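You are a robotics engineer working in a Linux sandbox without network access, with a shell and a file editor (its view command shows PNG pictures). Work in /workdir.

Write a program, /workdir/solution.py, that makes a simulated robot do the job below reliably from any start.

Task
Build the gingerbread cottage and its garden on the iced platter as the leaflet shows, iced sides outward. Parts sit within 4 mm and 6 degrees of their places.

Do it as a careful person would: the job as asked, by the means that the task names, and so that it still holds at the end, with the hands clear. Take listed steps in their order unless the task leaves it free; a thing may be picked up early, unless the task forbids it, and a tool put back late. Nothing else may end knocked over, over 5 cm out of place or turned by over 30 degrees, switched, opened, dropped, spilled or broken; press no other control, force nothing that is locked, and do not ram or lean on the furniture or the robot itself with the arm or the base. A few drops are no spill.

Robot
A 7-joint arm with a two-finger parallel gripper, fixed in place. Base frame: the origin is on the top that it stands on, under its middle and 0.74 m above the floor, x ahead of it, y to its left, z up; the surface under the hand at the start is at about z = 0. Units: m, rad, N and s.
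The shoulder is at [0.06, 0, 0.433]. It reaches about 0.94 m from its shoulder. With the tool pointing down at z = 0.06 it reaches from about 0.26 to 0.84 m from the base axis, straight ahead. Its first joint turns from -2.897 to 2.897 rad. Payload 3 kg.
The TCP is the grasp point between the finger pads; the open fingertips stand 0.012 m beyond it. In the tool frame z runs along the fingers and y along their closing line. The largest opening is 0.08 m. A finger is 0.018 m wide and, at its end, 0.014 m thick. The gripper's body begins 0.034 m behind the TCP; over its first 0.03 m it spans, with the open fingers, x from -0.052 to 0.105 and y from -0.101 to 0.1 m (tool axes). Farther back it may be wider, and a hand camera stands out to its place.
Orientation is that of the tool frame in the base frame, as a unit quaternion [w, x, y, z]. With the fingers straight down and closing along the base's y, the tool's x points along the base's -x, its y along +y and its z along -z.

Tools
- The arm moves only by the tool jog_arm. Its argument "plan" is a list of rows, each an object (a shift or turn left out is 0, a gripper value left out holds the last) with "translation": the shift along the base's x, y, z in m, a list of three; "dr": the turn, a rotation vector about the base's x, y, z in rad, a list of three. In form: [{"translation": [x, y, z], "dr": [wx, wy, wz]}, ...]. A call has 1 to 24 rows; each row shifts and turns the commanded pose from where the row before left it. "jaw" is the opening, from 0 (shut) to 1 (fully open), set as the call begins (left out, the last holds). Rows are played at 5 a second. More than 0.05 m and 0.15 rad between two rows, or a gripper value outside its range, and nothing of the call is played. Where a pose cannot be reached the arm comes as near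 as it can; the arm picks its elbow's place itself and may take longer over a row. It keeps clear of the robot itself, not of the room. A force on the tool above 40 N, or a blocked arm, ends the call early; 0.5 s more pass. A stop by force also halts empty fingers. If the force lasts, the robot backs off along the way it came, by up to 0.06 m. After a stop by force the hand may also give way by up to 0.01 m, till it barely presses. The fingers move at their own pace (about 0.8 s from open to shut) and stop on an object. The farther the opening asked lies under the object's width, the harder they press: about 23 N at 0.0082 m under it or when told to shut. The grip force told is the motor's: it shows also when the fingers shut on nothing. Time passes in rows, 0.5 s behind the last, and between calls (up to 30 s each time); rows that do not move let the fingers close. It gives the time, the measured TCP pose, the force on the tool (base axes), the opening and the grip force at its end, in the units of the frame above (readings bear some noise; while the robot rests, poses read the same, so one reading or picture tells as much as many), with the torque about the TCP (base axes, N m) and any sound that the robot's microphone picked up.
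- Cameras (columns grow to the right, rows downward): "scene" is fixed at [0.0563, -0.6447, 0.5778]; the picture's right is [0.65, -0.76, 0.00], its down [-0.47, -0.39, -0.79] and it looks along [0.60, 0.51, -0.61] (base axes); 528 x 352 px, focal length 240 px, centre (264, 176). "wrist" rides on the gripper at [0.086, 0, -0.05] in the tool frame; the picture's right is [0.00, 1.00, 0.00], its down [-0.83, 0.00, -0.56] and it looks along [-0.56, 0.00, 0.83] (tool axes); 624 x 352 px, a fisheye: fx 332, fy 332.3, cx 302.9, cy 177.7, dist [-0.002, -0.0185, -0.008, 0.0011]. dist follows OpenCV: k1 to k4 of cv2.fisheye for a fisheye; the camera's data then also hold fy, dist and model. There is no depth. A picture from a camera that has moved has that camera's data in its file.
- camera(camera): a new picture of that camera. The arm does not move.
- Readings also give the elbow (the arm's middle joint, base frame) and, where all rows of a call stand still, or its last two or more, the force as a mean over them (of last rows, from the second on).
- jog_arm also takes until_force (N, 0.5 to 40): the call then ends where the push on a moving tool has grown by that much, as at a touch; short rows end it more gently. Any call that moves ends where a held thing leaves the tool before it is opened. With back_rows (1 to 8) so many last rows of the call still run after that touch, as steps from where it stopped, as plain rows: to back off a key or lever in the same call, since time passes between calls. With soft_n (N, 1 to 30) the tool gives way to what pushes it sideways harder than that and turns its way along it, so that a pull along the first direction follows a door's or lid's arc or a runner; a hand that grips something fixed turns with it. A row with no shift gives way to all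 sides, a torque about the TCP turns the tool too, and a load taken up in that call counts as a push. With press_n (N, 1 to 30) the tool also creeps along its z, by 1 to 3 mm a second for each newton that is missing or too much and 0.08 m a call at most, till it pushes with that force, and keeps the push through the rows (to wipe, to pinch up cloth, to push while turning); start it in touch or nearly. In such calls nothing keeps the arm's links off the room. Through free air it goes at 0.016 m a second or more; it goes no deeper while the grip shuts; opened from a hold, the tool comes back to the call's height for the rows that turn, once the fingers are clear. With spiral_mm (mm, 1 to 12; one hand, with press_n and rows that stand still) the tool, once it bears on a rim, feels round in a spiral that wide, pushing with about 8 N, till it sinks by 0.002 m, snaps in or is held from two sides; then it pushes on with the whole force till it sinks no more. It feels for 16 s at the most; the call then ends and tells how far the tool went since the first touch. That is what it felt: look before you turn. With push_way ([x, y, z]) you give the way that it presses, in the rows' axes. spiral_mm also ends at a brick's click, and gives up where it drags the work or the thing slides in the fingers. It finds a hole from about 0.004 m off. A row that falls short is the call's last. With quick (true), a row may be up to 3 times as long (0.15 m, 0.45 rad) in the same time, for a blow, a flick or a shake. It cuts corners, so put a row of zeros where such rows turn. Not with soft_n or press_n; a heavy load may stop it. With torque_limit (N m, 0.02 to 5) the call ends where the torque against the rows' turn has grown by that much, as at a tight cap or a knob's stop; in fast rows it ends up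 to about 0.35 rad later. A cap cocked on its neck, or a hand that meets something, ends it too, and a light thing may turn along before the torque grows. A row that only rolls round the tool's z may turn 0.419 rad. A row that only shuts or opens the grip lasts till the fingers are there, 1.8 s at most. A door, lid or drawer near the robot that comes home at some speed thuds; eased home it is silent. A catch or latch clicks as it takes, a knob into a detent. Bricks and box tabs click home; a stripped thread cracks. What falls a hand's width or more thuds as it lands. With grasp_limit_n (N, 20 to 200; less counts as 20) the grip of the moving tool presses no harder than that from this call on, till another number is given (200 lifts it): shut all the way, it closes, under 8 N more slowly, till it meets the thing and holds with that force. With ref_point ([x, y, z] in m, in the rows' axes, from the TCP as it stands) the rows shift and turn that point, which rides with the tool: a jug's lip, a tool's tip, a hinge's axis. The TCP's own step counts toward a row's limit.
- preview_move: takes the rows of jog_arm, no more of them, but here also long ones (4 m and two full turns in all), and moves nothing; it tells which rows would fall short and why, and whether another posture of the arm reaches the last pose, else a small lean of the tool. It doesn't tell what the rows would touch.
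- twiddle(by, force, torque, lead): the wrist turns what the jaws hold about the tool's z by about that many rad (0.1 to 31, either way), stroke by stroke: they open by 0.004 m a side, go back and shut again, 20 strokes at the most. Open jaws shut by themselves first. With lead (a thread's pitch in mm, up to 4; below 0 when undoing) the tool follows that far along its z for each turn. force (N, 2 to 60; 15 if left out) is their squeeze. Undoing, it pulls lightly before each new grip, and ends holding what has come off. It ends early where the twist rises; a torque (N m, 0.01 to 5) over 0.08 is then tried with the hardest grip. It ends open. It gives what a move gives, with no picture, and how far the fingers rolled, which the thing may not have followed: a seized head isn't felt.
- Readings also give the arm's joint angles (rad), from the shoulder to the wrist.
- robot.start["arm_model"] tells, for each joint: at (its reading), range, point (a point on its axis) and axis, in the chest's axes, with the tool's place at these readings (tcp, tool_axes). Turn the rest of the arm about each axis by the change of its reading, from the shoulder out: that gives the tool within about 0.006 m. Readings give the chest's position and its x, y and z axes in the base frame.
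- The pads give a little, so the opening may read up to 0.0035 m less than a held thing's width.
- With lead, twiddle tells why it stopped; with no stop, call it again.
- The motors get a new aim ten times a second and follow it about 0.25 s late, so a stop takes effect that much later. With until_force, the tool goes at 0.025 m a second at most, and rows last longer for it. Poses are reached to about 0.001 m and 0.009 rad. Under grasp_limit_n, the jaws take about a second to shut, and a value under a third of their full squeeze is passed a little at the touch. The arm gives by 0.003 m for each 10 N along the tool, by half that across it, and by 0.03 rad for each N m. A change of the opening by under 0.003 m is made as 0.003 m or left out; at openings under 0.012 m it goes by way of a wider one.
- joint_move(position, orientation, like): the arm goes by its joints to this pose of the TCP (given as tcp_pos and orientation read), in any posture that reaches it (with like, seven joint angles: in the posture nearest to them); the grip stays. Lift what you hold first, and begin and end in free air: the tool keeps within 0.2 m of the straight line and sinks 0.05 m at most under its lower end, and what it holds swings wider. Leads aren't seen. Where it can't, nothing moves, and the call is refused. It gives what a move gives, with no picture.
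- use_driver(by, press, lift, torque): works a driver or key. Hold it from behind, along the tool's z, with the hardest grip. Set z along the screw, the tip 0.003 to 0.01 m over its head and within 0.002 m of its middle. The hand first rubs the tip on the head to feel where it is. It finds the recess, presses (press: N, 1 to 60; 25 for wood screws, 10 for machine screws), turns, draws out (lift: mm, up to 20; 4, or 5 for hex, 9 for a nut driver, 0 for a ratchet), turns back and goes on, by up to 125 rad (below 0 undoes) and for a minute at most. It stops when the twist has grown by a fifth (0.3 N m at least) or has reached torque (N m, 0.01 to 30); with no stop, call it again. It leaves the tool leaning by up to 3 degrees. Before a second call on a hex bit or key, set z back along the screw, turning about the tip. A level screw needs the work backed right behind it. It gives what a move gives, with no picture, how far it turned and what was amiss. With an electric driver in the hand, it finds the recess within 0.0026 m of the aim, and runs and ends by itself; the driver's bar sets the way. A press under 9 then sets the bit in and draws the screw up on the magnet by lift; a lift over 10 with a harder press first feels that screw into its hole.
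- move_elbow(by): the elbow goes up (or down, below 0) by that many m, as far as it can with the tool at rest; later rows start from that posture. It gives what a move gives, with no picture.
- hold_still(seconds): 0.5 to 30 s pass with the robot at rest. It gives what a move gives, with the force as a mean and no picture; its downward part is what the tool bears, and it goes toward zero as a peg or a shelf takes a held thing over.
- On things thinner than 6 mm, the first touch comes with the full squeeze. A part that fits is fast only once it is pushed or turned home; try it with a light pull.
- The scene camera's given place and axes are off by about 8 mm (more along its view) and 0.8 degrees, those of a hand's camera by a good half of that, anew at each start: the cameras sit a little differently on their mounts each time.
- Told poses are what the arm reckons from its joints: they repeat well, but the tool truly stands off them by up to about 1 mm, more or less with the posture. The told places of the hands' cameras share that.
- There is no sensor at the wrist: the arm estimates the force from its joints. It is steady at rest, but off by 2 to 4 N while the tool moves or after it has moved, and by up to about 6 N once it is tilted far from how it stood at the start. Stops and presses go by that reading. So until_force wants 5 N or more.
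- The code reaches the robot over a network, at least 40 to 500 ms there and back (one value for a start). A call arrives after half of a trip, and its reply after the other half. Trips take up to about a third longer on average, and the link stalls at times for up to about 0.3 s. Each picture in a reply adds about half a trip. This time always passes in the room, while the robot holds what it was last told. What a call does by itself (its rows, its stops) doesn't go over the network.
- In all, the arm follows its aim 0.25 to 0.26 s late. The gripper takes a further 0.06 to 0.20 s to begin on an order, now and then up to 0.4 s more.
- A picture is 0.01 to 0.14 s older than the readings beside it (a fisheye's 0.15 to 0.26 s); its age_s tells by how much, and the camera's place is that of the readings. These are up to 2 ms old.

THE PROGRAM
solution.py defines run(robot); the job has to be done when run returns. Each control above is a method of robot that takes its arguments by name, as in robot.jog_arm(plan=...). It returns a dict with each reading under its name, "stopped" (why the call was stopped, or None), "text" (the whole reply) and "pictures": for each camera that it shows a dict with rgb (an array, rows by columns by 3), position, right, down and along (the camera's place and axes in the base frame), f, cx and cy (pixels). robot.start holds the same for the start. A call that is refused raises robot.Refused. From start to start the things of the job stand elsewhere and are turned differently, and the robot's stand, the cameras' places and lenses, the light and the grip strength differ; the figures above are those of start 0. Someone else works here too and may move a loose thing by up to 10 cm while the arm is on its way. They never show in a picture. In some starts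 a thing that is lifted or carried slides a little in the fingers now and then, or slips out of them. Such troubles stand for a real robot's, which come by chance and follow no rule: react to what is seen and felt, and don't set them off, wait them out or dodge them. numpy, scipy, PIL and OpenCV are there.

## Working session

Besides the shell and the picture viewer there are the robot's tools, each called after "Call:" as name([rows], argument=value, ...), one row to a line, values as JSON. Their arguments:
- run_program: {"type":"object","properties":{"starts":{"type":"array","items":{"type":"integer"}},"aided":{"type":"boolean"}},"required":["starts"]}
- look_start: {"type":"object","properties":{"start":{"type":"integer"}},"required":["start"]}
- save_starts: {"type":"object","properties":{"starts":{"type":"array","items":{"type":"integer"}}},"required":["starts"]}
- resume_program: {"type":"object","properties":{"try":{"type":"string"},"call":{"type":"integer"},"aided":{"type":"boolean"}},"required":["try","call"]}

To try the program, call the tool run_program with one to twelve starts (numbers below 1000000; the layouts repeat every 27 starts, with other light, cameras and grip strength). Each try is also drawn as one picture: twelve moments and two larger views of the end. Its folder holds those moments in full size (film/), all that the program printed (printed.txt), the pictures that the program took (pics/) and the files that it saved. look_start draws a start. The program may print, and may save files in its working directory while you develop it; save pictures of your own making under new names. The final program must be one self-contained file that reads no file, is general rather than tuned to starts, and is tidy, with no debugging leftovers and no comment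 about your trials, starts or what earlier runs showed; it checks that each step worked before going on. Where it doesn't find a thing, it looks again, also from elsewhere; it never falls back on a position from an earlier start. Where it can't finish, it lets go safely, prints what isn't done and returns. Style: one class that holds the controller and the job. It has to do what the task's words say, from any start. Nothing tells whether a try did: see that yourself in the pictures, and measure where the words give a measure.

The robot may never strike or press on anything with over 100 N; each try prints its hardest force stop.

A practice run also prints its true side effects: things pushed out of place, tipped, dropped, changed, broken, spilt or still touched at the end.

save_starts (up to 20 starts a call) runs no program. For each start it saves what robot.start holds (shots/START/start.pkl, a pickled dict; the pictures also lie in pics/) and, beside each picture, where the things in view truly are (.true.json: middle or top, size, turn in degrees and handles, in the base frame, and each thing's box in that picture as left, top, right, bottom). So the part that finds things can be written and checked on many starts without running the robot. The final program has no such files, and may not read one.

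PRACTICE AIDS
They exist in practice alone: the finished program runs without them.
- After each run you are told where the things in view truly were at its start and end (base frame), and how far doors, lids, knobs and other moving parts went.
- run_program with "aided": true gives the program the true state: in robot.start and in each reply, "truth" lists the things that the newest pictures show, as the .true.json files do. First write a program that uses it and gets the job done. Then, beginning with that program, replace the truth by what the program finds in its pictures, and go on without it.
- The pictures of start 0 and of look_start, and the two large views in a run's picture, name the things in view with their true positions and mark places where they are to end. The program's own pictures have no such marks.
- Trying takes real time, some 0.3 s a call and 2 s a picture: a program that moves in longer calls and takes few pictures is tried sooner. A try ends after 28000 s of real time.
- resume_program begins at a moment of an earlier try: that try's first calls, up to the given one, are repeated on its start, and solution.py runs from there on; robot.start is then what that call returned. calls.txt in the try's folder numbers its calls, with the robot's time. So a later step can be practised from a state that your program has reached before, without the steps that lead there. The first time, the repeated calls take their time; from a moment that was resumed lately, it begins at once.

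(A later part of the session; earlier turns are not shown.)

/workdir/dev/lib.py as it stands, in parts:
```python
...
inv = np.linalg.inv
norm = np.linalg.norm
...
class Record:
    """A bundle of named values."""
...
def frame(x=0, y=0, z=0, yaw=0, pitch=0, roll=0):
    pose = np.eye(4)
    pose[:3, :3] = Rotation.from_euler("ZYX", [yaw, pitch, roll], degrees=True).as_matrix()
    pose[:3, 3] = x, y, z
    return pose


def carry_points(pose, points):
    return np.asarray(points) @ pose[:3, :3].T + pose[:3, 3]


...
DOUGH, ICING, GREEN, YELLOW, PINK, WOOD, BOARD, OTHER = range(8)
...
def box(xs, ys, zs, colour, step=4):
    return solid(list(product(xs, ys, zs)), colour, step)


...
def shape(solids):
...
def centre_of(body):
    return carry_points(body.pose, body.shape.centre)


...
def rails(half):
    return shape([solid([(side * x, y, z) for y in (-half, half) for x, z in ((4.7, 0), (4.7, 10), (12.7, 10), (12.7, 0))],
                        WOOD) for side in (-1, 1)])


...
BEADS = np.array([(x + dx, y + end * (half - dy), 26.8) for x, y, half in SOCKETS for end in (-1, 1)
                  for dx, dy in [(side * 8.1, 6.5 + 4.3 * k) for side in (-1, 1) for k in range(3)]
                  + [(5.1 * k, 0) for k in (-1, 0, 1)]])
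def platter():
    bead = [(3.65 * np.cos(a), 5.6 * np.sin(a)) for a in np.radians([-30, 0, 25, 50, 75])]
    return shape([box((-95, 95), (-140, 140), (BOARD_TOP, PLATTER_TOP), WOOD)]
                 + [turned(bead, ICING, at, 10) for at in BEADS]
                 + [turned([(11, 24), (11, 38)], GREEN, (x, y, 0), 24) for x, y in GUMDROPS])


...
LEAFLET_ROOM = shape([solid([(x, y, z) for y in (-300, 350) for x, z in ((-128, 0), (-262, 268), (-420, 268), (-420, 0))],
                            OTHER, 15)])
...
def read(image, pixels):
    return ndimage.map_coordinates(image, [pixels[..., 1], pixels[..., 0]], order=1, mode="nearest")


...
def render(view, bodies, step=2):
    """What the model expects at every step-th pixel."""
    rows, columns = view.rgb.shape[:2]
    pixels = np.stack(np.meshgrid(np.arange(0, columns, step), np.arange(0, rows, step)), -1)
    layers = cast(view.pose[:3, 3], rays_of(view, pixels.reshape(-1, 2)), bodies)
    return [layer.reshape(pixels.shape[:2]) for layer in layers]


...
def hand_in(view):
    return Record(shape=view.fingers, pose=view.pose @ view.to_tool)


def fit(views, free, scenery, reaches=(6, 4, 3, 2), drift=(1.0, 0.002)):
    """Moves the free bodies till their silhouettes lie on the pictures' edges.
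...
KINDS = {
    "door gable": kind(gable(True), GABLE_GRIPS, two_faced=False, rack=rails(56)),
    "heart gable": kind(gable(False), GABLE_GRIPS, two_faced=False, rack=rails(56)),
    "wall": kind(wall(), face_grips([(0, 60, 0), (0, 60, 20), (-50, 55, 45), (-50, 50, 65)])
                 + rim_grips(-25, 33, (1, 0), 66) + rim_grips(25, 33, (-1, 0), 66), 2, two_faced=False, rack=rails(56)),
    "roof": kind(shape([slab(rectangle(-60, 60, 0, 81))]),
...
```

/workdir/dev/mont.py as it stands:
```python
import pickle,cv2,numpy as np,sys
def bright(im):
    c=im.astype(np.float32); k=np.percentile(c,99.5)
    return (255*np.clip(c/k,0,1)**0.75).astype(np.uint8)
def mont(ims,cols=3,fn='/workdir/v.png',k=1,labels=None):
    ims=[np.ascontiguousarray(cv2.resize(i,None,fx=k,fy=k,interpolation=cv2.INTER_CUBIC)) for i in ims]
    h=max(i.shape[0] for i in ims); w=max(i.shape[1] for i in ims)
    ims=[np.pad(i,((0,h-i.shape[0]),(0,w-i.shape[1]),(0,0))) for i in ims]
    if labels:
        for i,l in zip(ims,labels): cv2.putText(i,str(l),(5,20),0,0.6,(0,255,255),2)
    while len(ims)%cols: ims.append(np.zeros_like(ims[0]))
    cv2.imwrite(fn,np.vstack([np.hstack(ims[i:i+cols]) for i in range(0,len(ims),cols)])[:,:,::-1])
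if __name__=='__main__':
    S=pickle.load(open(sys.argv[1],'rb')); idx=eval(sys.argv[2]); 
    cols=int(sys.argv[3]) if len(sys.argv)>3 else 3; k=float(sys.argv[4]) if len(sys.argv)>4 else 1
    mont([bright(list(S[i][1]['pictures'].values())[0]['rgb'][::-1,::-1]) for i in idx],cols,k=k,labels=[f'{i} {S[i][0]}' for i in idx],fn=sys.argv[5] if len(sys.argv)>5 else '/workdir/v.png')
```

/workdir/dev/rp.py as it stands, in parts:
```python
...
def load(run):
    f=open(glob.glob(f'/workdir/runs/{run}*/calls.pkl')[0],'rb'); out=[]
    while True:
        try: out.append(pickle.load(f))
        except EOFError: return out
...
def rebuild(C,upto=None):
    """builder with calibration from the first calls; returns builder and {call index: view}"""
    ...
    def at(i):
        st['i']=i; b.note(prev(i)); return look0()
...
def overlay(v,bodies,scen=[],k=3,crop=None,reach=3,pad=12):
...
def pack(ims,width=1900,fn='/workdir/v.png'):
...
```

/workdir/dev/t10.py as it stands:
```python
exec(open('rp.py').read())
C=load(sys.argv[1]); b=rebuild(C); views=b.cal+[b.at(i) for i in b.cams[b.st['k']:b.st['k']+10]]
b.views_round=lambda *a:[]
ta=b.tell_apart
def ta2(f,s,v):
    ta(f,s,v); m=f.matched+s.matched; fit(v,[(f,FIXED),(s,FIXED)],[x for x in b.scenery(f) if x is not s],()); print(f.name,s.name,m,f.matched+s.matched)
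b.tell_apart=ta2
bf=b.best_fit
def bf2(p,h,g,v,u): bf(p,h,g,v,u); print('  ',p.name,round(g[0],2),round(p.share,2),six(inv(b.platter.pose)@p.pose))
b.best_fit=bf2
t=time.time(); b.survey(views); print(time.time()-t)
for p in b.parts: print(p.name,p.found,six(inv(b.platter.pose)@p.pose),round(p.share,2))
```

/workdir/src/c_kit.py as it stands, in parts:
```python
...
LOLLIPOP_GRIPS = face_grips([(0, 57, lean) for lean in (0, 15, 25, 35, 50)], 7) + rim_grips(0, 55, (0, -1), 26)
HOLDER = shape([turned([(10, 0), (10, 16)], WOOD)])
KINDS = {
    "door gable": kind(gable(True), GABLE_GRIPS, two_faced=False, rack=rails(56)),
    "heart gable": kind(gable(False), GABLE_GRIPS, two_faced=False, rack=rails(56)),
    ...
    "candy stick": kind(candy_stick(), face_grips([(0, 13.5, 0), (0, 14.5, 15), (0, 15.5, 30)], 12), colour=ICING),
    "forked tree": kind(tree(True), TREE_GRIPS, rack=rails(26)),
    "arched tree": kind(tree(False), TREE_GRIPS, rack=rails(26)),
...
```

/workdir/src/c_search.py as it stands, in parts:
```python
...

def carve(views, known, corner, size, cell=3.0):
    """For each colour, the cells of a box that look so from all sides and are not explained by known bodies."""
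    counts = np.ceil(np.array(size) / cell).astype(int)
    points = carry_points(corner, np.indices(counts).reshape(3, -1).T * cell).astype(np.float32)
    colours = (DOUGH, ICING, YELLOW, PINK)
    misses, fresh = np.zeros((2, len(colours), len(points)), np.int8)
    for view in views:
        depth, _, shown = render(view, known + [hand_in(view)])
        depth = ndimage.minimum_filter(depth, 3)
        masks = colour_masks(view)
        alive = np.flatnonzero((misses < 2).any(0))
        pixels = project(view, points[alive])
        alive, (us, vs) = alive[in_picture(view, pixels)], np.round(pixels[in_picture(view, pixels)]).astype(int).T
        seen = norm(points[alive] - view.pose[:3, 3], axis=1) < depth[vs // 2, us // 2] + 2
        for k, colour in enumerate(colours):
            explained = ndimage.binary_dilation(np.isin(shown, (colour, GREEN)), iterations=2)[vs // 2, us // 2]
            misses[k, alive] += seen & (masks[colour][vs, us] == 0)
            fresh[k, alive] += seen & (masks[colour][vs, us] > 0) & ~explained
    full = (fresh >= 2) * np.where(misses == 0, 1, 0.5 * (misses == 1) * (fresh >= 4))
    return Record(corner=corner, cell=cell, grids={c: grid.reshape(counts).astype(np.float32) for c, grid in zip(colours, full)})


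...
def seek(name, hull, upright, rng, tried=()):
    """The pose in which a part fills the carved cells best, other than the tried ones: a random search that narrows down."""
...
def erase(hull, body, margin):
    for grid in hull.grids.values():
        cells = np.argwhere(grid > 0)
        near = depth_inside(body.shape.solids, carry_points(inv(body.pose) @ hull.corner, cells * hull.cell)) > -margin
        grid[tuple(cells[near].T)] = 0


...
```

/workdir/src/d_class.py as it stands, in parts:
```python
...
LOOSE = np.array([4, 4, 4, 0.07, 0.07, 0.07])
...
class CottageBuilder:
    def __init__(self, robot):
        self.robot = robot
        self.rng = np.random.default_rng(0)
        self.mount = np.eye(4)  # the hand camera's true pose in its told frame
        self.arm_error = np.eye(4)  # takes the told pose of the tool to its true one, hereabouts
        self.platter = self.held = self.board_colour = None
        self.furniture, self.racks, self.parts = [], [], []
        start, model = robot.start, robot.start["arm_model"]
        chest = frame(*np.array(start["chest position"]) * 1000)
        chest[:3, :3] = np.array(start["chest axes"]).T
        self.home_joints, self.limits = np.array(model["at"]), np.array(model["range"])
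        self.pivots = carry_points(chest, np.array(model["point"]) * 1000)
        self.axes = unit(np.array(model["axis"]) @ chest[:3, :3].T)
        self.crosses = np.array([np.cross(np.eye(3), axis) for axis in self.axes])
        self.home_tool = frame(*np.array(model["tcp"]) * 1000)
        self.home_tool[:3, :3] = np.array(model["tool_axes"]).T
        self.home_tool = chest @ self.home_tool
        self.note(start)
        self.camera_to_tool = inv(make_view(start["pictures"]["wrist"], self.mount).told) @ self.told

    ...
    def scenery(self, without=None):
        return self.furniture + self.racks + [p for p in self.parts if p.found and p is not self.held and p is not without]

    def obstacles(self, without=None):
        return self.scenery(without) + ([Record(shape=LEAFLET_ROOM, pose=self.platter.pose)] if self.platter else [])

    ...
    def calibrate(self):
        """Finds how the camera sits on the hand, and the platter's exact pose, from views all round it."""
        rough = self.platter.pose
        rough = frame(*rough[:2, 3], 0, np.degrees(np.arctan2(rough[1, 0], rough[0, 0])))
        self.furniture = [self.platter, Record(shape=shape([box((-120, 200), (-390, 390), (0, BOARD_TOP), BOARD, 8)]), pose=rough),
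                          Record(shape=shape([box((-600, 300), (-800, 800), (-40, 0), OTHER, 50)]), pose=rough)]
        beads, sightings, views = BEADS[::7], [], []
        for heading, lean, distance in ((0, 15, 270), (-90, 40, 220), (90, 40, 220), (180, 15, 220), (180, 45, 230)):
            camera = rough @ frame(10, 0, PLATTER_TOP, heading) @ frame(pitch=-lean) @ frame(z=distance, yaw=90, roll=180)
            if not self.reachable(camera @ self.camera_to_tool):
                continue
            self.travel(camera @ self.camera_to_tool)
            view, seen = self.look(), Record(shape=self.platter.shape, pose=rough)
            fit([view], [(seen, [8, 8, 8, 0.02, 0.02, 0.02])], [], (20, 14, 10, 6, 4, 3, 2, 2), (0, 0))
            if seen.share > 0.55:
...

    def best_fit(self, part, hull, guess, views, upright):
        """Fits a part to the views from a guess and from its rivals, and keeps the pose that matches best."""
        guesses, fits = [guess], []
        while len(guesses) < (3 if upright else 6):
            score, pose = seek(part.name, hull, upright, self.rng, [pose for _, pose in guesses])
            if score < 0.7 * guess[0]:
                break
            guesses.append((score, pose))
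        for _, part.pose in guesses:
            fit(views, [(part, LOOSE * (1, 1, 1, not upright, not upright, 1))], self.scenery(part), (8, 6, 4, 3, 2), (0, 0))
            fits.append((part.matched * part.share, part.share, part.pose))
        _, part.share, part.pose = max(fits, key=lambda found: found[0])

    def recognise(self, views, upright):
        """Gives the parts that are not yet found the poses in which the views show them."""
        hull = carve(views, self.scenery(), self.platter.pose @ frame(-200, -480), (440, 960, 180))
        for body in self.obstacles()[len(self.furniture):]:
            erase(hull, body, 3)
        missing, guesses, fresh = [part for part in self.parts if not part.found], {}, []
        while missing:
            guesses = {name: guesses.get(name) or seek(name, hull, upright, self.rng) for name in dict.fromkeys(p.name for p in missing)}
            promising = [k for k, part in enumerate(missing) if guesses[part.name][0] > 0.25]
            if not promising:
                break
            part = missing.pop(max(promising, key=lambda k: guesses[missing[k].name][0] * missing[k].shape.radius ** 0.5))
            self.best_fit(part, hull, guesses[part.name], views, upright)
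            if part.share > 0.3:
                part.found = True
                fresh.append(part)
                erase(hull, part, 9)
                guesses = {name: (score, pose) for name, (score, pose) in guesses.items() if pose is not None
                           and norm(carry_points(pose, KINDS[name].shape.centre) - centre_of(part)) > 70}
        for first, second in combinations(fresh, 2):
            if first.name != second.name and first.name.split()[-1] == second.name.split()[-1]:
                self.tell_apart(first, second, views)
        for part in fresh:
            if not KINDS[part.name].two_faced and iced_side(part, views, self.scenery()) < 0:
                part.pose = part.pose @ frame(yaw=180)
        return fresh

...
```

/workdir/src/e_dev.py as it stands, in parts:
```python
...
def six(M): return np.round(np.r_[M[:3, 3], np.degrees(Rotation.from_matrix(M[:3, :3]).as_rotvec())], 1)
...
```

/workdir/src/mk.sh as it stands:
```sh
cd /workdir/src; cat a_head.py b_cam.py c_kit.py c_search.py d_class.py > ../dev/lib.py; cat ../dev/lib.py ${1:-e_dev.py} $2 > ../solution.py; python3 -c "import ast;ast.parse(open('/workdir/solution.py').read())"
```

```bash
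cd /workdir/runs; for d in 012*; do echo $d; grep -v -e ' found' -e ' plan' $d/log.txt | cut -c1-200 | sed 's/  */ /g' | tail -n +21 | head -40; done
```

```text
012_start1
012_start2
 File "solution.py", line 1178, in run
 try: b.build()
 ~~~~~~~^^
 File "solution.py", line 1123, in build
 self.do_step(target)
 ~~~~~~~~~~~~^^^^^^^^
 File "solution.py", line 1107, in do_step
 raise SystemExit("jam")
SystemExit: jam

[244 430] end 588
012_start4
[262 449] release [-24.9 14.9 87.5 35.4 -35.2 85. ] [-1.0, -0.9, 1.6] arm [0.7 0. 1.5] 111 true [-24. -15. 117.] y134.0 t45
[268 457] meas roof [-25.7 12.5 83.7 33. -32.6 86.3] d [-4.4 0.7 -1. 0.3 3.3 0.4] 103 0.64 arm [0.8 0.2 1.8] true [-25. -13. 116.] y135.0 t45
[277 470] meas candy stick [165. -0.1 21.3 0. 0.7 -0. ] d [-1.2 1.2 1.8 0. 0.7 -0. ] 179 0.76 arm [0.6 0.5 0.5] true [165. 0. 27.] y135.0 t90
[294 496] release [-24.9 -44.7 144.6 0.2 -0.1 89.8] [0.0, 0.6, 2.6] arm [ 0. 0.6 -0.4] 211 true [-26. -44. 148.] y45.0 t90
[302 506] meas candy stick [-26.5 -45. 142.8 -0.3 -0.1 90. ] d [-0.4 1.6 -1.8 -0.3 0.3 0.2] 150 0.82 arm [-0.3 -0.2 -0.1] true [-26. -44. 149.] y45.0 t90
[316 536] meas forked tree [-85.4 208.4 10.5 -0.9 -0. 0.1] d [ 0.2 -2.3 -0.3 -0.9 -0. 0.9] 121 0.6 arm [-0.3 -1. 0.4] true [-84. 211. 56.] y45.0 t0
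[332 558] release [-40.4 99.8 23.8 -0.2 -0.2 -0.2] [-1.6, -2.0, 0.1] arm [-0. -2.3 0.3] 375 true [-41. 102. 70.] y45.0 t1
[338 565] meas forked tree [-40.6 100.6 23.3 0.1 -0. 0. ] d [-0.2 0.8 -0.6 0.3 0.1 0.2] 108 0.5 arm [ 0.1 -1.8 0.7] true [-40. 101. 68.] y45.0 t0
[342 573] meas arched tree [-85.1 314.5 10.7 -0.5 -0.4 0.5] d [ 0.1 -1.1 0.1 -0.5 -0.4 0. ] 137 0.61 arm [-0.2 -1.2 0.4] true [-84. 316. 56.] y45.0 t0
[362 611] release [-40.5 100.3 23.8 -0. 0.1 89.9] [0.1, 0.4, 0.9] arm [-0.1 -0.7 0.4] 217 true [-41. 101. 69.] y135.0 t1
[370 622] meas arched tree [-40.8 99.8 23.5 -0.5 -0.1 90.2] d [-0.5 0.3 -0.3 -0.4 0.2 0.3] 117 0.74 arm [0.2 0.1 0.2] true [-41. 101. 68.] y135.0 t0
[376 632] meas fence [160.1 209.5 11. -0.4 -0.7 0. ] d [ 0.1 -0.7 0.4 -0.4 -0.7 0.2] 210 0.88 arm [0.3 0.1 0.5] true [161. 210. 31.] y45.0 t0
[394 660] release [ 73.2 5.6 24.6 0.2 -0.1 -179.9] [2.5, 1.1, 1.6] arm [ 0.1 -0. 0.1] 147 true [73. 5. 45.] y-135.0 t0
[400 667] meas fence [ 72.7 4.9 23.7 -1.5 -1.2 180. ] d [ 0.6 0.7 -0.9 -0.8 0.8 -0.1] 224 0.76 arm [0.2 0.2 0. ] true [73. 5. 43.] y-135.0 t0
[406 677] meas fence [160.3 315.7 9. -1.2 0.1 179.8] d [-0.5 0. -1.2 0.1 0.8 -0.6] 96 0.67 arm [ 0. -0.1 0. ] true [161. 315. 31.] y45.0 t0
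[424 706] release [ 73.3 -94.4 25. 0.2 0.4 -180. ] [1.2, 1.1, 2.2] arm [ 1.4 -0. 1.1] 148 true [ 73. -96. 46.] y45.0 t0
[430 713] meas fence [ 73. -95.2 22.8 -2.2 0.5 180. ] d [ 0.3 0.8 -2.2 0.6 1.3 -0. ] 87 0.61 arm [1.1 0.2 1.3] true [ 72. -95. 43.] y45.0 t0
[439 729] meas yellow lollipop [ -0.5 361. 11.2 -0.1 -0.2 1.3] d [-0.5 0.2 1. -0.1 -0.2 -2.9] 98 0.83 arm [ 0. 0. -0.] true [ 1. 361. 46.] y45.0 t0
[455 754] release [60.5 75.8 24.5 0.1 -0. -0.2] [-0.8, 0.0, 2.2] arm [ 0.4 -1.5 1. ] 245 true [60. 76. 58.] y45.0 t0
[466 775] meas yellow lollipop [59.8 75.9 24.3 0.1 -0.4 -0. ] d [-0.7 0.1 -0.2 0. -0.3 0.2] 100 0.83 arm [-0.4 0.8 -0.7] true [60. 76. 58.] y45.0 t0
[475 793] meas pink lollipop [ 79.7 361.1 11.1 0.1 0. -1. ] d [-0.6 0.3 0.1 0.1 0.1 4.7] 101 0.86 arm [ 0.1 -0.1 -0.2] true [ 82. 361. 46.] y45.0 t0
[492 819] release [ 40.4 118.2 24.6 0.2 -0.1 0.2] [-1.9, -0.4, -0.1] arm [ 0.1 -0.8 0.7] 175 true [ 41. 118. 59.] y45.0 t0
[498 827] meas pink lollipop [ 40.2 119. 24.3 8.1 -3.5 -0.6] d [-0.2 0.7 -0.3 7.9 -3.5 -0.9] 105 0.83 arm [ 0.1 -1.1 0.7] true [ 39. 115. 58.] y44.0 t9
[502 832] meas pink lollipop [ 40.3 119.6 24.4 8.9 -3.7 -1.2] d [ 0.1 0.6 -0. 0.8 -0.1 -0.6] 104 0.83 arm [-0. -1.3 0.6] true [ 39. 115. 58.] y44.0 t9
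[519 858] release [ 40. 117.8 24. 0.1 -0.2 -0.1] [-0.7, 0.3, 0.1] arm [ 0.1 -1.1 1. ] 194 true [ 39. 118. 58.] y45.0 t1
[525 865] meas pink lollipop [ 39.8 117.5 24.2 -8.7 2.1 -0.7] d [-0.2 -0.3 0.3 -8.8 2.4 -0.5] 108 0.89 arm [ 0.2 -0.8 1.1] true [ 42. 123. 58.] y44.0 t10
[529 871] meas pink lollipop [ 39.8 117. 24.1 -9.3 2.1 -1.2] d [ 0. -0.5 -0.2 -0.6 -0. -0.5] 104 0.86 arm [-0. -1. 1.] true [ 42. 123. 58.] y44.0 t10
[546 894] release [ 40.1 119. 24.1 0.2 -0. -0.2] [-1.2, -0.5, -0.9] arm [ 0.4 -1.4 0.6] 168 true [ 40. 119. 59.] y45.0 t1
[552 902] meas pink lollipop [ 39.5 118.8 24. 0. -0.1 -0.1] d [-0.6 -0.2 -0.1 -0.2 -0.1 0.1] 106 0.88 arm [ 0.5 -1. 1. ] true [ 40. 119. 58.] y45.0 t0
[553 904] end 1176
```

```bash
cd /workdir/runs; for d in 012_start1 012_start2; do echo $d; tail -n +15 $d/log.txt | cut -c1-190 | sed 's/  */ /g' | head -32; done; cat 012_start1/calls.txt | sed -n 78,112p | cut -c1-150
```

```text
012_start1
[62 86] recognise 15 True 11.0
[62 86] recognise 15 False 12.6
[93 163] recognise 25 True 7.6
[93 163] recognise 25 True 7.6
[93 163] recognise 25 False 9.3
[93 163] plan door gable grip [ 0. 0. 98.] [ 0. 0. -1.] [1. 0. 0.] goal [ 13. -45. 24. 0. -0. -0.] 0.5
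[100 202] meas door gable [ -5.2 -284.8 10.8 -0.1 0.2 0. ] d [-0.9 -0.3 -0.1 -0.1 0.2 0. ] 407 0.84 arm [-0.9 0.4 -0.3] true [ -5. -286. 71.] y90.0 t0
[125 235] release [ 13.3 -44.9 23.9 0.3 -0. 0.2] [-0.3, -1.6, 0.3] arm [-0.4 0.2 -0.1] 320 true [ 14. -46. 84.] y90.0 t1
[131 242] meas door gable [ 13.8 -45.1 23.4 -0.1 -0.3 -0.1] d [ 0.5 -0.2 -0.6 -0.3 -0.3 -0.3] 330 0.6 arm [-0.1 -0.1 0.1] true [ 14. -46. 83.] y90.0 t0
[131 242] plan heart gable grip [ 0. 0. 98.] [ 0. 0. -1.] [1. 0. 0.] goal [-63. -45. 24. -0. -0. 180.] 0.7
[137 254] meas heart gable [ -84.9 -285.2 11.1 -0.3 0.4 0. ] d [-0.5 -0.7 -0.1 -0.3 0.4 -0.1] 257 0.72 arm [-0.7 0.2 -0.3] true [ -85. -286. 71.] y90.0 t0
[150 276] STOP jog_arm stopped in row 23: the held thing left the tool; the commanded pose is now the measured one [1.9, -0.8, -0.1] []
[165 293] found heart gable [ -91. -173.3 28.6 -84.8 50.9 61.3] 436 0.79 true [-101. -116. 27.] y-170.0 t93
[165 293] recognise 5 False 7.4
[166 302] end 384
012_start2
[63 96] found candy stick [160.2 0.6 24.3 0.5 51.2 1.1] 588 0.75 true [164. -1. 27.] y179.0 t90
[63 96] recognise 15 False 11.5
[105 190] found wall [ 160.3 -283.9 27.1 0. 0. -0.2] 1088 0.4 true [ 79. 249. 45.] y90.0 t0
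[105 190] recognise 25 True 8.5
[105 190] plan door gable grip [ 0. 0. 98.] [ 0. 0. -1.] [1. 0. 0.] goal [ 13. -45. 24. 0. 0. -0.] 0.5
[109 205] meas door gable [ -4.6 -285.4 10.9 0.2 0.1 -0. ] d [-0.1 -0.6 -0.5 0.2 0.1 0. ] 387 0.84 arm [-0. 0.1 -0.1] true [ -6. -286. 71.] y90.0 t0
[125 230] release [ 13.1 -45.7 23.5 0.1 -0.3 0. ] [-1.2, 1.3, -0.1] arm [-0.1 0.1 0.2] 425 true [ 13. -46. 83.] y90.0 t0
[131 238] meas door gable [ 13.8 -44.6 23.4 0.2 -0.2 -0.3] d [ 0.6 1.1 -0.1 0.2 0.1 -0.4] 349 0.61 arm [-0.1 0. 0.1] true [ 13. -46. 83.] y90.0 t0
[131 238] plan heart gable grip [ 0. 0. 98.] [ 0. 0. -1.] [1. 0. 0.] goal [-63. -45. 24. -0. -0. 180.] 0.7
[135 247] meas heart gable [ -84.8 -285.6 11.2 0.1 0.2 -0. ] d [-0.3 -0.4 -0.1 0.1 0.2 -0.2] 307 0.85 arm [0.1 0.2 0. ] true [ -86. -286. 71.] y90.0 t0
[153 276] release [ -62.5 -45.5 24.5 -0.1 -0.6 -179.9] [-1.5, -0.2, -0.7] arm [ 0.2 -0.4 0.4] 286 true [-63. -45. 84.] y-90.0 t0
[159 284] meas heart gable [ -62.5 -45.4 23.5 0. -0.9 -179.9] d [-0. -0.1 -1. 0.2 0.1 0. ] 336 0.69 arm [-0.6 -1. -0.1] true [-63. -45. 83.] y-90.0 t0
[159 284] plan wall grip [ 0. 0. 60.] [ 0. 0. -1.] [1. 0. 0.] goal [-25. -5. 24. -0. -0. 90.] 0.2
[173 309] meas wall [ -0.1 250. 11.8 0.3 0. -0.1] d [ 0.3 -0.4 -0.3 0.3 0. -0.2] 336 0.85 arm [ 0.9 -0.7 -0.3] true [ -1. 249. 45.] y90.0 t0
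[192 344] release [-25. -4.7 23.8 -0.3 -0. 90.1] [-0.3, 0.8, -0.9] arm [-0.5 -0.2 -0.5] 341 true [-25. -5. 58.] y180.0 t0
[198 352] meas wall [-23.4 -4.3 22.3 -0.1 0.1 89.9] d [ 0.4 -1.6 -1.5 0.2 -0.1 -0.2] 140 0.81 arm [-0.4 -0.3 -0.3] true [-25. -5. 57.] y180.0 t0
[198 352] plan wall grip [ 0. 0. 60.] [ 0. 0. -1.] [1. 0. 0.] goal [-25. -85. 24. -0. -0. -90.] 0.5
[204 362] meas wall [ 160.4 -282.5 28.4 -0.1 0.1 0. ] d [ 0. 1.4 1.2 -0.1 0.1 0.2] 304 0.75 arm [-1.1 -0.3 -0.2] true [-25. -5. 57.] y180.0 t0
[222 396] STOP jog_arm stopped in row 15: the force on the tool changed by as much as was asked; the commanded pose now lies on the row's line, as far al [-0.9, -2.0, 0.9] []
[229 406] STOP jog_arm stopped in row 15: the force on the tool changed by as much as was asked; the commanded pose now lies on the row's line, as far al [-2.1, -0.3, -0.6] []
[236 417] STOP jog_arm stopped in row 15: the force on the tool changed by as much as was asked; the commanded pose now lies on the row's line, as far al [1.5, 2.1, 1.6] []
[243 428] STOP jog_arm stopped in row 16: the force on the tool changed by as much as was asked; the commanded pose now lies on the row's line, as far al [-1.8, 0.0, 0.1] []
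[244 430] Traceback (most recent call last):
 File "solution.py", line 1178, in run
 try: b.build()
 ~~~~~~~^^
 File "solution.py", line 1123, in build
 self.do_step(target)
 ~~~~~~~~~~~~^^^^^^^^
 File "solution.py", line 1107, in do_step
 raise SystemExit("jam")
SystemExit: jam
78 135.9 s jog_arm
79 135.9 s camera
80 143.5 s joint_move
81 144.5 s jog_arm
82 144.5 s camera
83 148.0 s joint_move
84 148.9 s jog_arm
85 149.0 s camera
86 151.3 s jog_arm
87 151.3 s camera
88 153.8 s joint_move
89 154.8 s jog_arm
90 154.9 s camera
91 162.0 s joint_move
92 163.0 s jog_arm
93 163.0 s camera
94 195.6 s joint_move
95 196.8 s jog_arm
96 196.8 s camera
97 198.2 s jog_arm
98 201.1 s joint_move
99 202.1 s jog_arm
100 202.1 s camera
101 203.3 s jog_arm
102 206.1 s joint_move
103 207.5 s jog_arm
104 209.7 s jog_arm
105 210.6 s jog_arm
106 211.6 s jog_arm
107 212.6 s jog_arm
108 213.5 s jog_arm
109 215.3 s jog_arm
110 215.3 s camera
111 216.9 s jog_arm
112 221.4 s jog_arm
```

View /workdir/runs/012_start1/film.png

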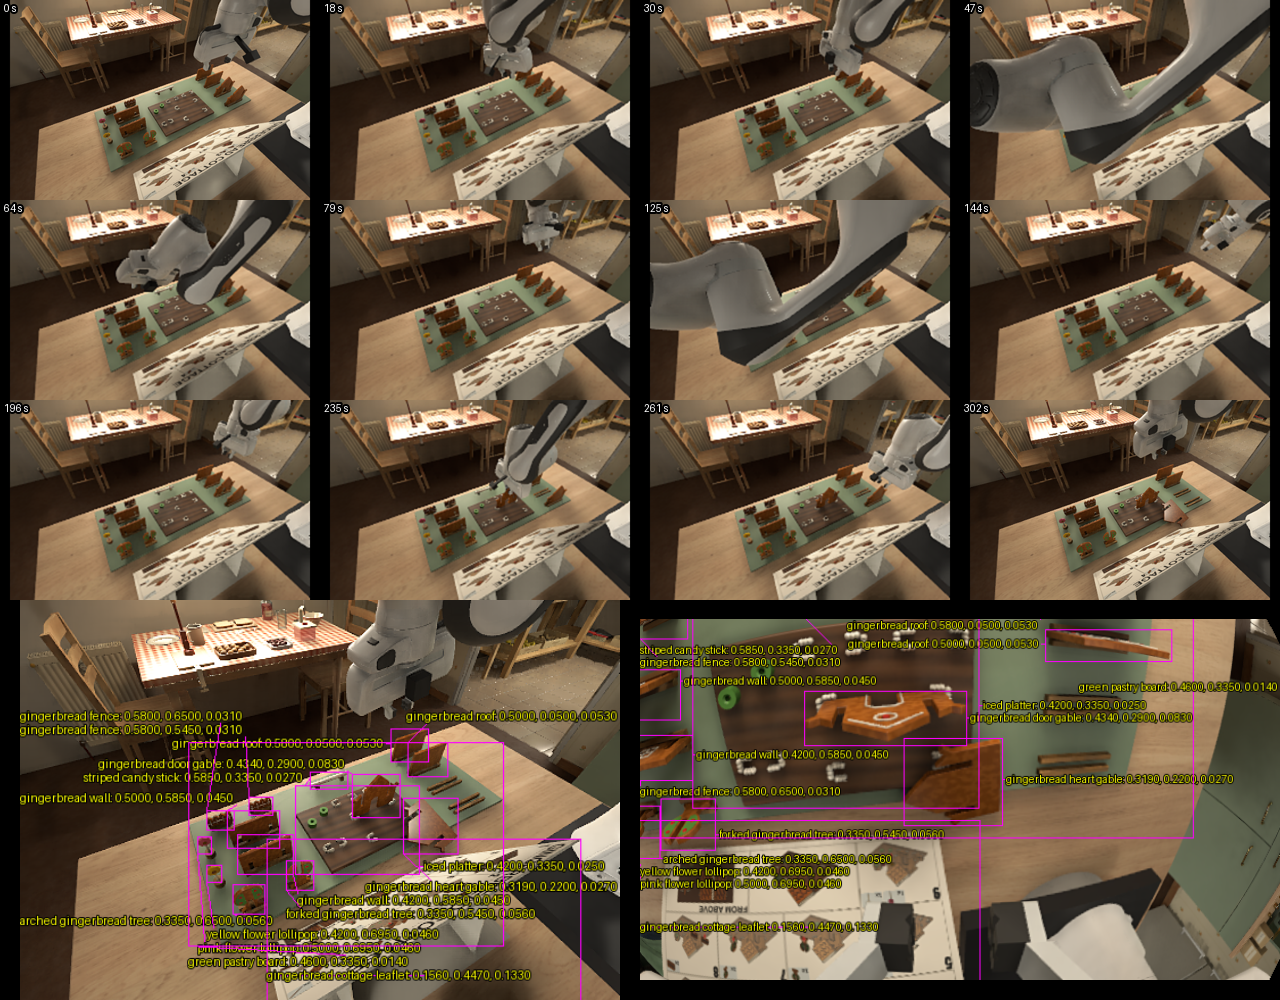

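```bash
cd /workdir/dev; for r in 012_start1 012_start2 012_start4; do echo $r; python3 t10.py $r | grep -v -e True -e False; done
```

```text
012_start1
   candy stick 0.89 0.13 [-232.3 -136.3  151.9   -0.    -0.    90.5]
   heart gable 0.65 0.64 [ -84.4 -284.5   11.2   -0.     0.     0.1]
   roof 0.62 0.5 [  80.7 -284.5   12.2    0.    -0.  -179.8]
   door gable 0.49 0.59 [  -4.3 -284.5   10.9   -0.    -0.    -0. ]
   arched tree 0.63 0.32 [-85.8 315.   12.1  -0.   -0.    0.8]
   wall 0.48 0.45 [ 79.  250.3  12.2  -0.    0.  179.9]
   forked tree 0.51 0.35 [-85.  210.   12.1   0.   -0.   -0.2]
   wall 0.45 0.5 [ -1.  250.4  12.1  -0.   -0.    0.4]
   roof 0.33 0.49 [ 160.5 -285.6   11.9    0.    -0.    -0.5]
   yellow lollipop 0.44 0.59 [ -1.1 360.2  11.9  -0.   -0.    2.5]
   fence 0.41 0.56 [ 158.7  314.6   11.    -0.    -0.  -179.9]
   pink lollipop 0.36 0.42 [ 79.  360.2  12.   -0.   -0.   -3.4]
   fence 0.32 0.52 [158.8 209.8  10.9  -0.   -0.   -0. ]
heart gable door gable 1934 2002
arched tree forked tree 686 753
yellow lollipop pink lollipop 81 417
   candy stick 0.89 0.12 [-253.6  289.5  155.1   -0.     0.   -91.6]
   candy stick 0.98 0.28 [-132.  -111.   230.9  -72.2   56.9  -52.3]
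   candy stick 0.89 0.13 [-222.4 -139.2  151.7   -0.    -0.    84. ]
   candy stick 0.89 0.1 [-252.8 -133.3  150.1   -0.     0.    90.8]
   candy stick 0.91 0.33 [-188.8  261.6  228.8  -75.9   19.9  -23. ]
65.09815716743469
012_start2
   candy stick 0.95 0.02 [-169.   533.7   55.3   -0.    -0.  -178.9]
   heart gable 0.72 0.64 [ -84.5 -285.1   11.3   -0.    -0.     0.1]
   roof 0.71 0.64 [  80.5 -284.9   11.7   -0.    -0.     0.1]
   roof 0.71 0.58 [ 79.4 247.8  -3.   -0.   -0.    0. ]
   door gable 0.56 0.55 [  -4.4 -284.8   11.4   -0.     0.   180. ]
   arched tree 0.66 0.37 [ -85.7  315.5   11.3   -0.     0.  -178.7]
   wall 0.54 0.47 [ -0.4 250.4  12.    0.    0.    0.1]
   forked tree 0.61 0.43 [-85.6 210.3  11.4  -0.   -0.    0.9]
   wall 0.35 0.22 [ 156.1 -287.3   10.1    0.    -0.  -175.9]
   yellow lollipop 0.46 0.53 [ -0.9 360.7  11.3  -0.   -0.    0.5]
   fence 0.44 0.51 [159.5 209.9  10.5  -0.    0.  179.8]
   fence 0.44 0.59 [159.3 315.5  10.3   0.   -0.   -0.8]
   pink lollipop 0.42 0.55 [ 79.5 360.4  12.1   0.    0.   -2.5]
heart gable door gable 2228 2284
arched tree forked tree 677 804
yellow lollipop pink lollipop 97 418
   candy stick 0.92 0.19 [-253.   -60.3  147.8    0.     0.   -91. ]
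   wall 0.35 0.22 [ 156.1 -287.3   10.2    0.    -0.  -175.8]
   candy stick 0.98 0.75 [160.2   0.6  24.3   0.5  51.2   1.1]
   wall 0.66 0.27 [272.5 317.4 137.1  72.6  70.6 -58.7]
   wall 0.33 0.2 [ 156.  -287.4   12.3   -0.     0.     4.2]
   wall 0.35 0.22 [ 156.1 -287.3   10.    -0.     0.  -175.9]
   wall 0.61 0.41 [ 166.  -287.2   76.3    0.3 -166.7    0.1]
67.10946321487427
012_start4
   heart gable 0.8 0.69 [ -85.8 -285.4   11.    -0.    -0.   180. ]
   candy stick 0.9 0.08 [-247.6  -72.3  148.9    0.     0.   -88.4]
   door gable 0.65 0.62 [  -5.8 -284.8   10.7    0.     0.    -0.1]
   roof 0.68 0.67 [  79.3 -284.8   11.2    0.    -0.    -0.1]
   wall 0.71 0.59 [  80.2  250.     9.9   -0.     0.  -180. ]
   arched tree 0.69 0.42 [-85.2 315.6  10.6   0.   -0.    0.5]
   forked tree 0.66 0.46 [-85.6 210.7  10.7   0.   -0.   -0.8]
   wall 0.51 0.58 [ -0.4 250.5   9.8   0.    0.   -0.4]
   roof 0.41 0.53 [ 159.3 -285.3   12.3    0.     0.    -0.4]
   fence 0.58 0.59 [160.  210.2  10.6   0.   -0.   -0.2]
   fence 0.57 0.61 [ 159.8  315.7   10.2   -0.     0.  -179.7]
   yellow lollipop 0.41 0.54 [  0.  360.8  10.2   0.    0.    4.2]
   pink lollipop 0.41 0.49 [ 80.3 360.7  11.    0.   -0.   -5.6]
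heart gable door gable 2162 2223
arched tree forked tree 784 906
yellow lollipop pink lollipop 91 420
   candy stick 0.91 0.57 [166.2  -1.3  19.5   0.   -0.   -0. ]
31.96758222579956
```

```bash
cd /workdir/dev; cat > t11.py <<'E'
exec(open('rp.py').read())
C=load('012_start1'); b=rebuild(C); views=b.cal+[b.at(i) for i in b.cams[b.st['k']:b.st['k']+10]]
W=b.platter.pose
p=Record(shape=KINDS['arched tree'].shape,pose=W@frame(-85.8,315,12)); r=Record(shape=rails(26),pose=p.pose.copy())
fit(views,[(p,LOOSE)],b.furniture+[r],drift=(0,0)); print(p.share,six(inv(W)@p.pose))
pack([overlay(v,[p],b.furniture+[r],k=4) for v in views[4:10]])
E
python3 t11.py
```

```text
0.4985044865403789 [-83.3 314.2  11.4  -0.7  -2.3   1.2]
```

View /workdir/v.png

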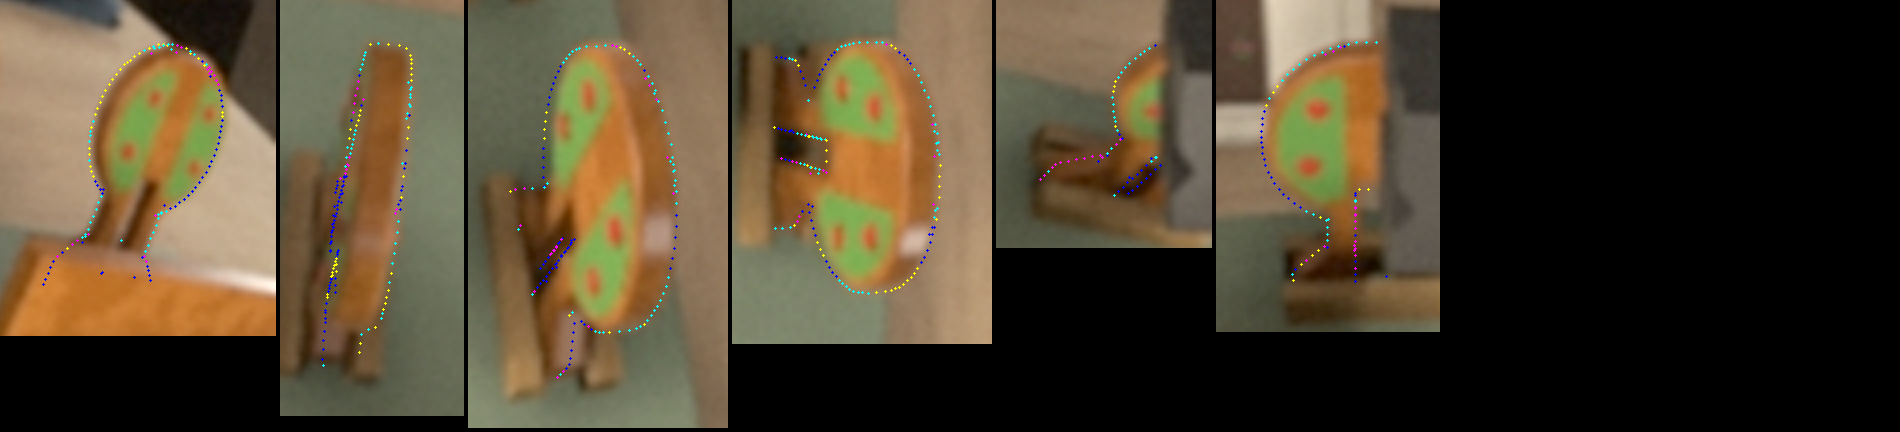

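```bash
cd /workdir; python3 - <<'E'
s=open('src/c_search.py').read()
s=s.replace('''        depth, _, shown = render(view, known + [hand_in(view)])
''','''        depth, owner, shown = render(view, known + [hand_in(view)])
        backed = (owner >= 0) & (render(view, [leaflet])[0] > depth)
''').replace("def carve(views, known, corner,","def carve(views, known, leaflet, corner,")
s=s.replace('''            explained = ndimage.binary_dilation(np.isin(shown, (colour, GREEN)), iterations=2)[vs // 2, us // 2]
''','''            explained = ndimage.binary_dilation(np.isin(shown, (colour, GREEN)) | ~backed, iterations=2)[vs // 2, us // 2]
''')
open('src/c_search.py','w').write(s)
s=open('src/d_class.py').read()
a=s.index('    def best_fit('); b=s.index('        for first, second in combinations')
s=s[:a]+'''    def best_match(self, candidates, views, upright):
        """Fits (part, pose) candidates to the views; gives the part that matches best its pose, and returns it."""
        fits = []
        for part, part.pose in candidates:
            rack = [Record(shape=KINDS[part.name].rack, pose=part.pose)] if upright and KINDS[part.name].rack else []
            slack = LOOSE * (1, 1, 0.02 if rack else 1, not upright, not upright, 1)
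            fit(views, [(part, slack)], self.scenery() + rack, (8, 6, 4, 3, 2), (0, 0))
            fits.append((part.matched * part.share, part, part.share, part.pose))
        _, part, part.share, part.pose = max(fits, key=lambda found: found[0])
        return part

    def recognise(self, views, upright):
        """Gives the parts that are not yet found the poses in which the views show them."""
        hull = carve(views, self.scenery(), self.leaflet, self.platter.pose @ frame(-200, -480), (440, 960, 180))
        for body in self.scenery()[len(self.furniture):]:
            erase(hull, body, 3)
        missing, guesses, fresh = [part for part in self.parts if not part.found], {}, []
        while kinds := {part.name: part for part in missing}:
            guesses = {name: guesses.get(name) or seek(name, hull, upright, self.rng) for name in kinds}
            name = max(kinds, key=lambda n: (guesses[n][0] - 0.2) * KINDS[n].shape.radius ** 0.5)
            best, pose = guesses[name]
            if best < 0.25:
                break
            poses = [pose]
            while len(poses) < (2 if upright else 6) and (rival := seek(name, hull, upright, self.rng, poses))[0] > 0.7 * best:
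                poses.append(rival[1])
            alike = [part for part in kinds.values() if KINDS[part.name].rack is KINDS[name].rack and upright] or [kinds[name]]
            part = self.best_match(product(alike, poses), views, upright)
            part.found = part.share > 0.36
            missing = [other for other in missing if other is not (part if part.found else kinds[name])]
            if part.found:
                fresh.append(part)
                erase(hull, part, 9)
                guesses = {name: (score, pose) for name, (score, pose) in guesses.items() if pose is not None
                           and norm(carry_points(pose, KINDS[name].shape.centre) - centre_of(part)) > 70}
'''+s[b:]
s=s.replace("return self.scenery(without) + ([Record(shape=LEAFLET_ROOM, pose=self.platter.pose)] if self.platter else [])","return self.scenery(without) + ([self.leaflet] if self.leaflet else [])")
s=s.replace("self.platter = self.held = self.board_colour = None","self.platter = self.leaflet = self.held = self.board_colour = None")
s=s.replace("box((-600, 300), (-800, 800), (-40, 0), OTHER, 50)","box((-600, 210), (-600, 600), (-40, 0), OTHER, 50)")
s=s.replace("        beads, sightings, views = BEADS","        self.leaflet = Record(shape=LEAFLET_ROOM, pose=rough)\n        beads, sightings, views = BEADS")
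open('src/d_class.py','w').write(s)
s=open('src/c_kit.py').read()
s=s.replace("rack=rails(56)","rack=LONG_RACK").replace("rack=rails(26)","rack=SHORT_RACK").replace("HOLDER = shape","LONG_RACK, SHORT_RACK = rails(56), rails(26)\nHOLDER = shape")
open('src/c_kit.py','w').write(s)
E
sh src/mk.sh; cd dev; python3 - <<'E'
s=open('t10.py').read()
a=s.index('bf=b.best_fit'); b=s.index('t=time.time()')
s=s[:a]+'''bf=b.best_match
def bf2(c,v,u):
    c=list(c); p=bf(c,v,u); print('  ',len(c),p.name,round(p.share,2),six(inv(b.platter.pose)@p.pose)); return p
b.best_match=bf2
'''+s[b:]
open('t10.py','w').write(s)
E
for r in 012_start1 012_start2; do python3 t10.py $r > /tmp/$r.txt 2>&1 & done; wait; cat /tmp/012_start[12].txt | grep -v -e True
```

```text
   2 candy stick 0.42 [ 164.9   -0.9   21.9    0.    -0.  -179.2]
   8 heart gable 0.72 [ -84.3 -284.4   12.     0.    -0.     0.1]
   6 roof 0.74 [  80.8 -284.5   12.     0.     0.     0.3]
   3 door gable 0.71 [  -4.3 -284.5   12.     0.    -0.  -179.9]
   6 arched tree 0.48 [-85.8 315.2  12.    0.   -0.    0.6]
   4 wall 0.63 [ 78.9 250.3  12.   -0.    0.  179.9]
   4 wall 0.68 [ -1.1 250.5  12.   -0.   -0.    0.4]
   4 forked tree 0.52 [-84.9 210.   12.   -0.   -0.   -0.6]
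   4 yellow lollipop 0.68 [ -1.1 360.1  12.   -0.   -0.   -2. ]
   2 fence 0.67 [ 158.4  314.4   12.    -0.    -0.  -179.9]
   2 fence 0.1 [ 179.8 -287.6   12.    -0.    -0.    16.1]
   2 pink lollipop 0.55 [ 79.  360.2  12.   -0.   -0.   -2.5]
   2 roof 0.52 [ 160.4 -285.9   12.    -0.     0.   179.4]
heart gable door gable 1980 2061
arched tree forked tree 674 744
yellow lollipop pink lollipop 82 414
   2 fence 0.68 [ 158.6  209.6   12.     0.    -0.  -179.3]
91.22714447975159
   2 candy stick 0.05 [-168.8  513.3   50.2    0.    -0.    -0.5]
   8 heart gable 0.73 [ -84.4 -285.1   12.     0.     0.     0.2]
   6 wall 0.78 [  79.4  249.9   12.     0.    -0.  -179.9]
   6 wall 0.63 [  -0.4  250.4   12.     0.    -0.  -179.9]
   4 roof 0.83 [  80.6 -284.9   12.     0.    -0.     0.2]
   2 door gable 0.71 [  -4.4 -284.8   12.    -0.    -0.     0.1]
   6 arched tree 0.53 [-85.7 315.4  12.    0.   -0.    1.2]
   4 forked tree 0.55 [-85.5 210.3  12.   -0.    0.    0.4]
   2 roof 0.69 [ 160.2 -285.5   12.    -0.     0.   179.7]
   4 yellow lollipop 0.63 [ -0.7 360.6  12.   -0.   -0.    0.7]
   2 fence 0.66 [ 159.3  210.    12.    -0.    -0.  -179.9]
   2 fence 0.68 [ 159.   315.4   12.    -0.     0.  -179.9]
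   2 pink lollipop 0.67 [ 79.4 360.4  12.    0.   -0.   -1.1]
heart gable door gable 2230 2288
arched tree forked tree 694 817
yellow lollipop pink lollipop 97 420
   2 candy stick 0.02 [-167.6  513.    52.1    0.    -0.     1.3]
   6 candy stick 0.75 [161.5   0.6  23.1   0.6  34.    1. ]
98.07240152359009
```

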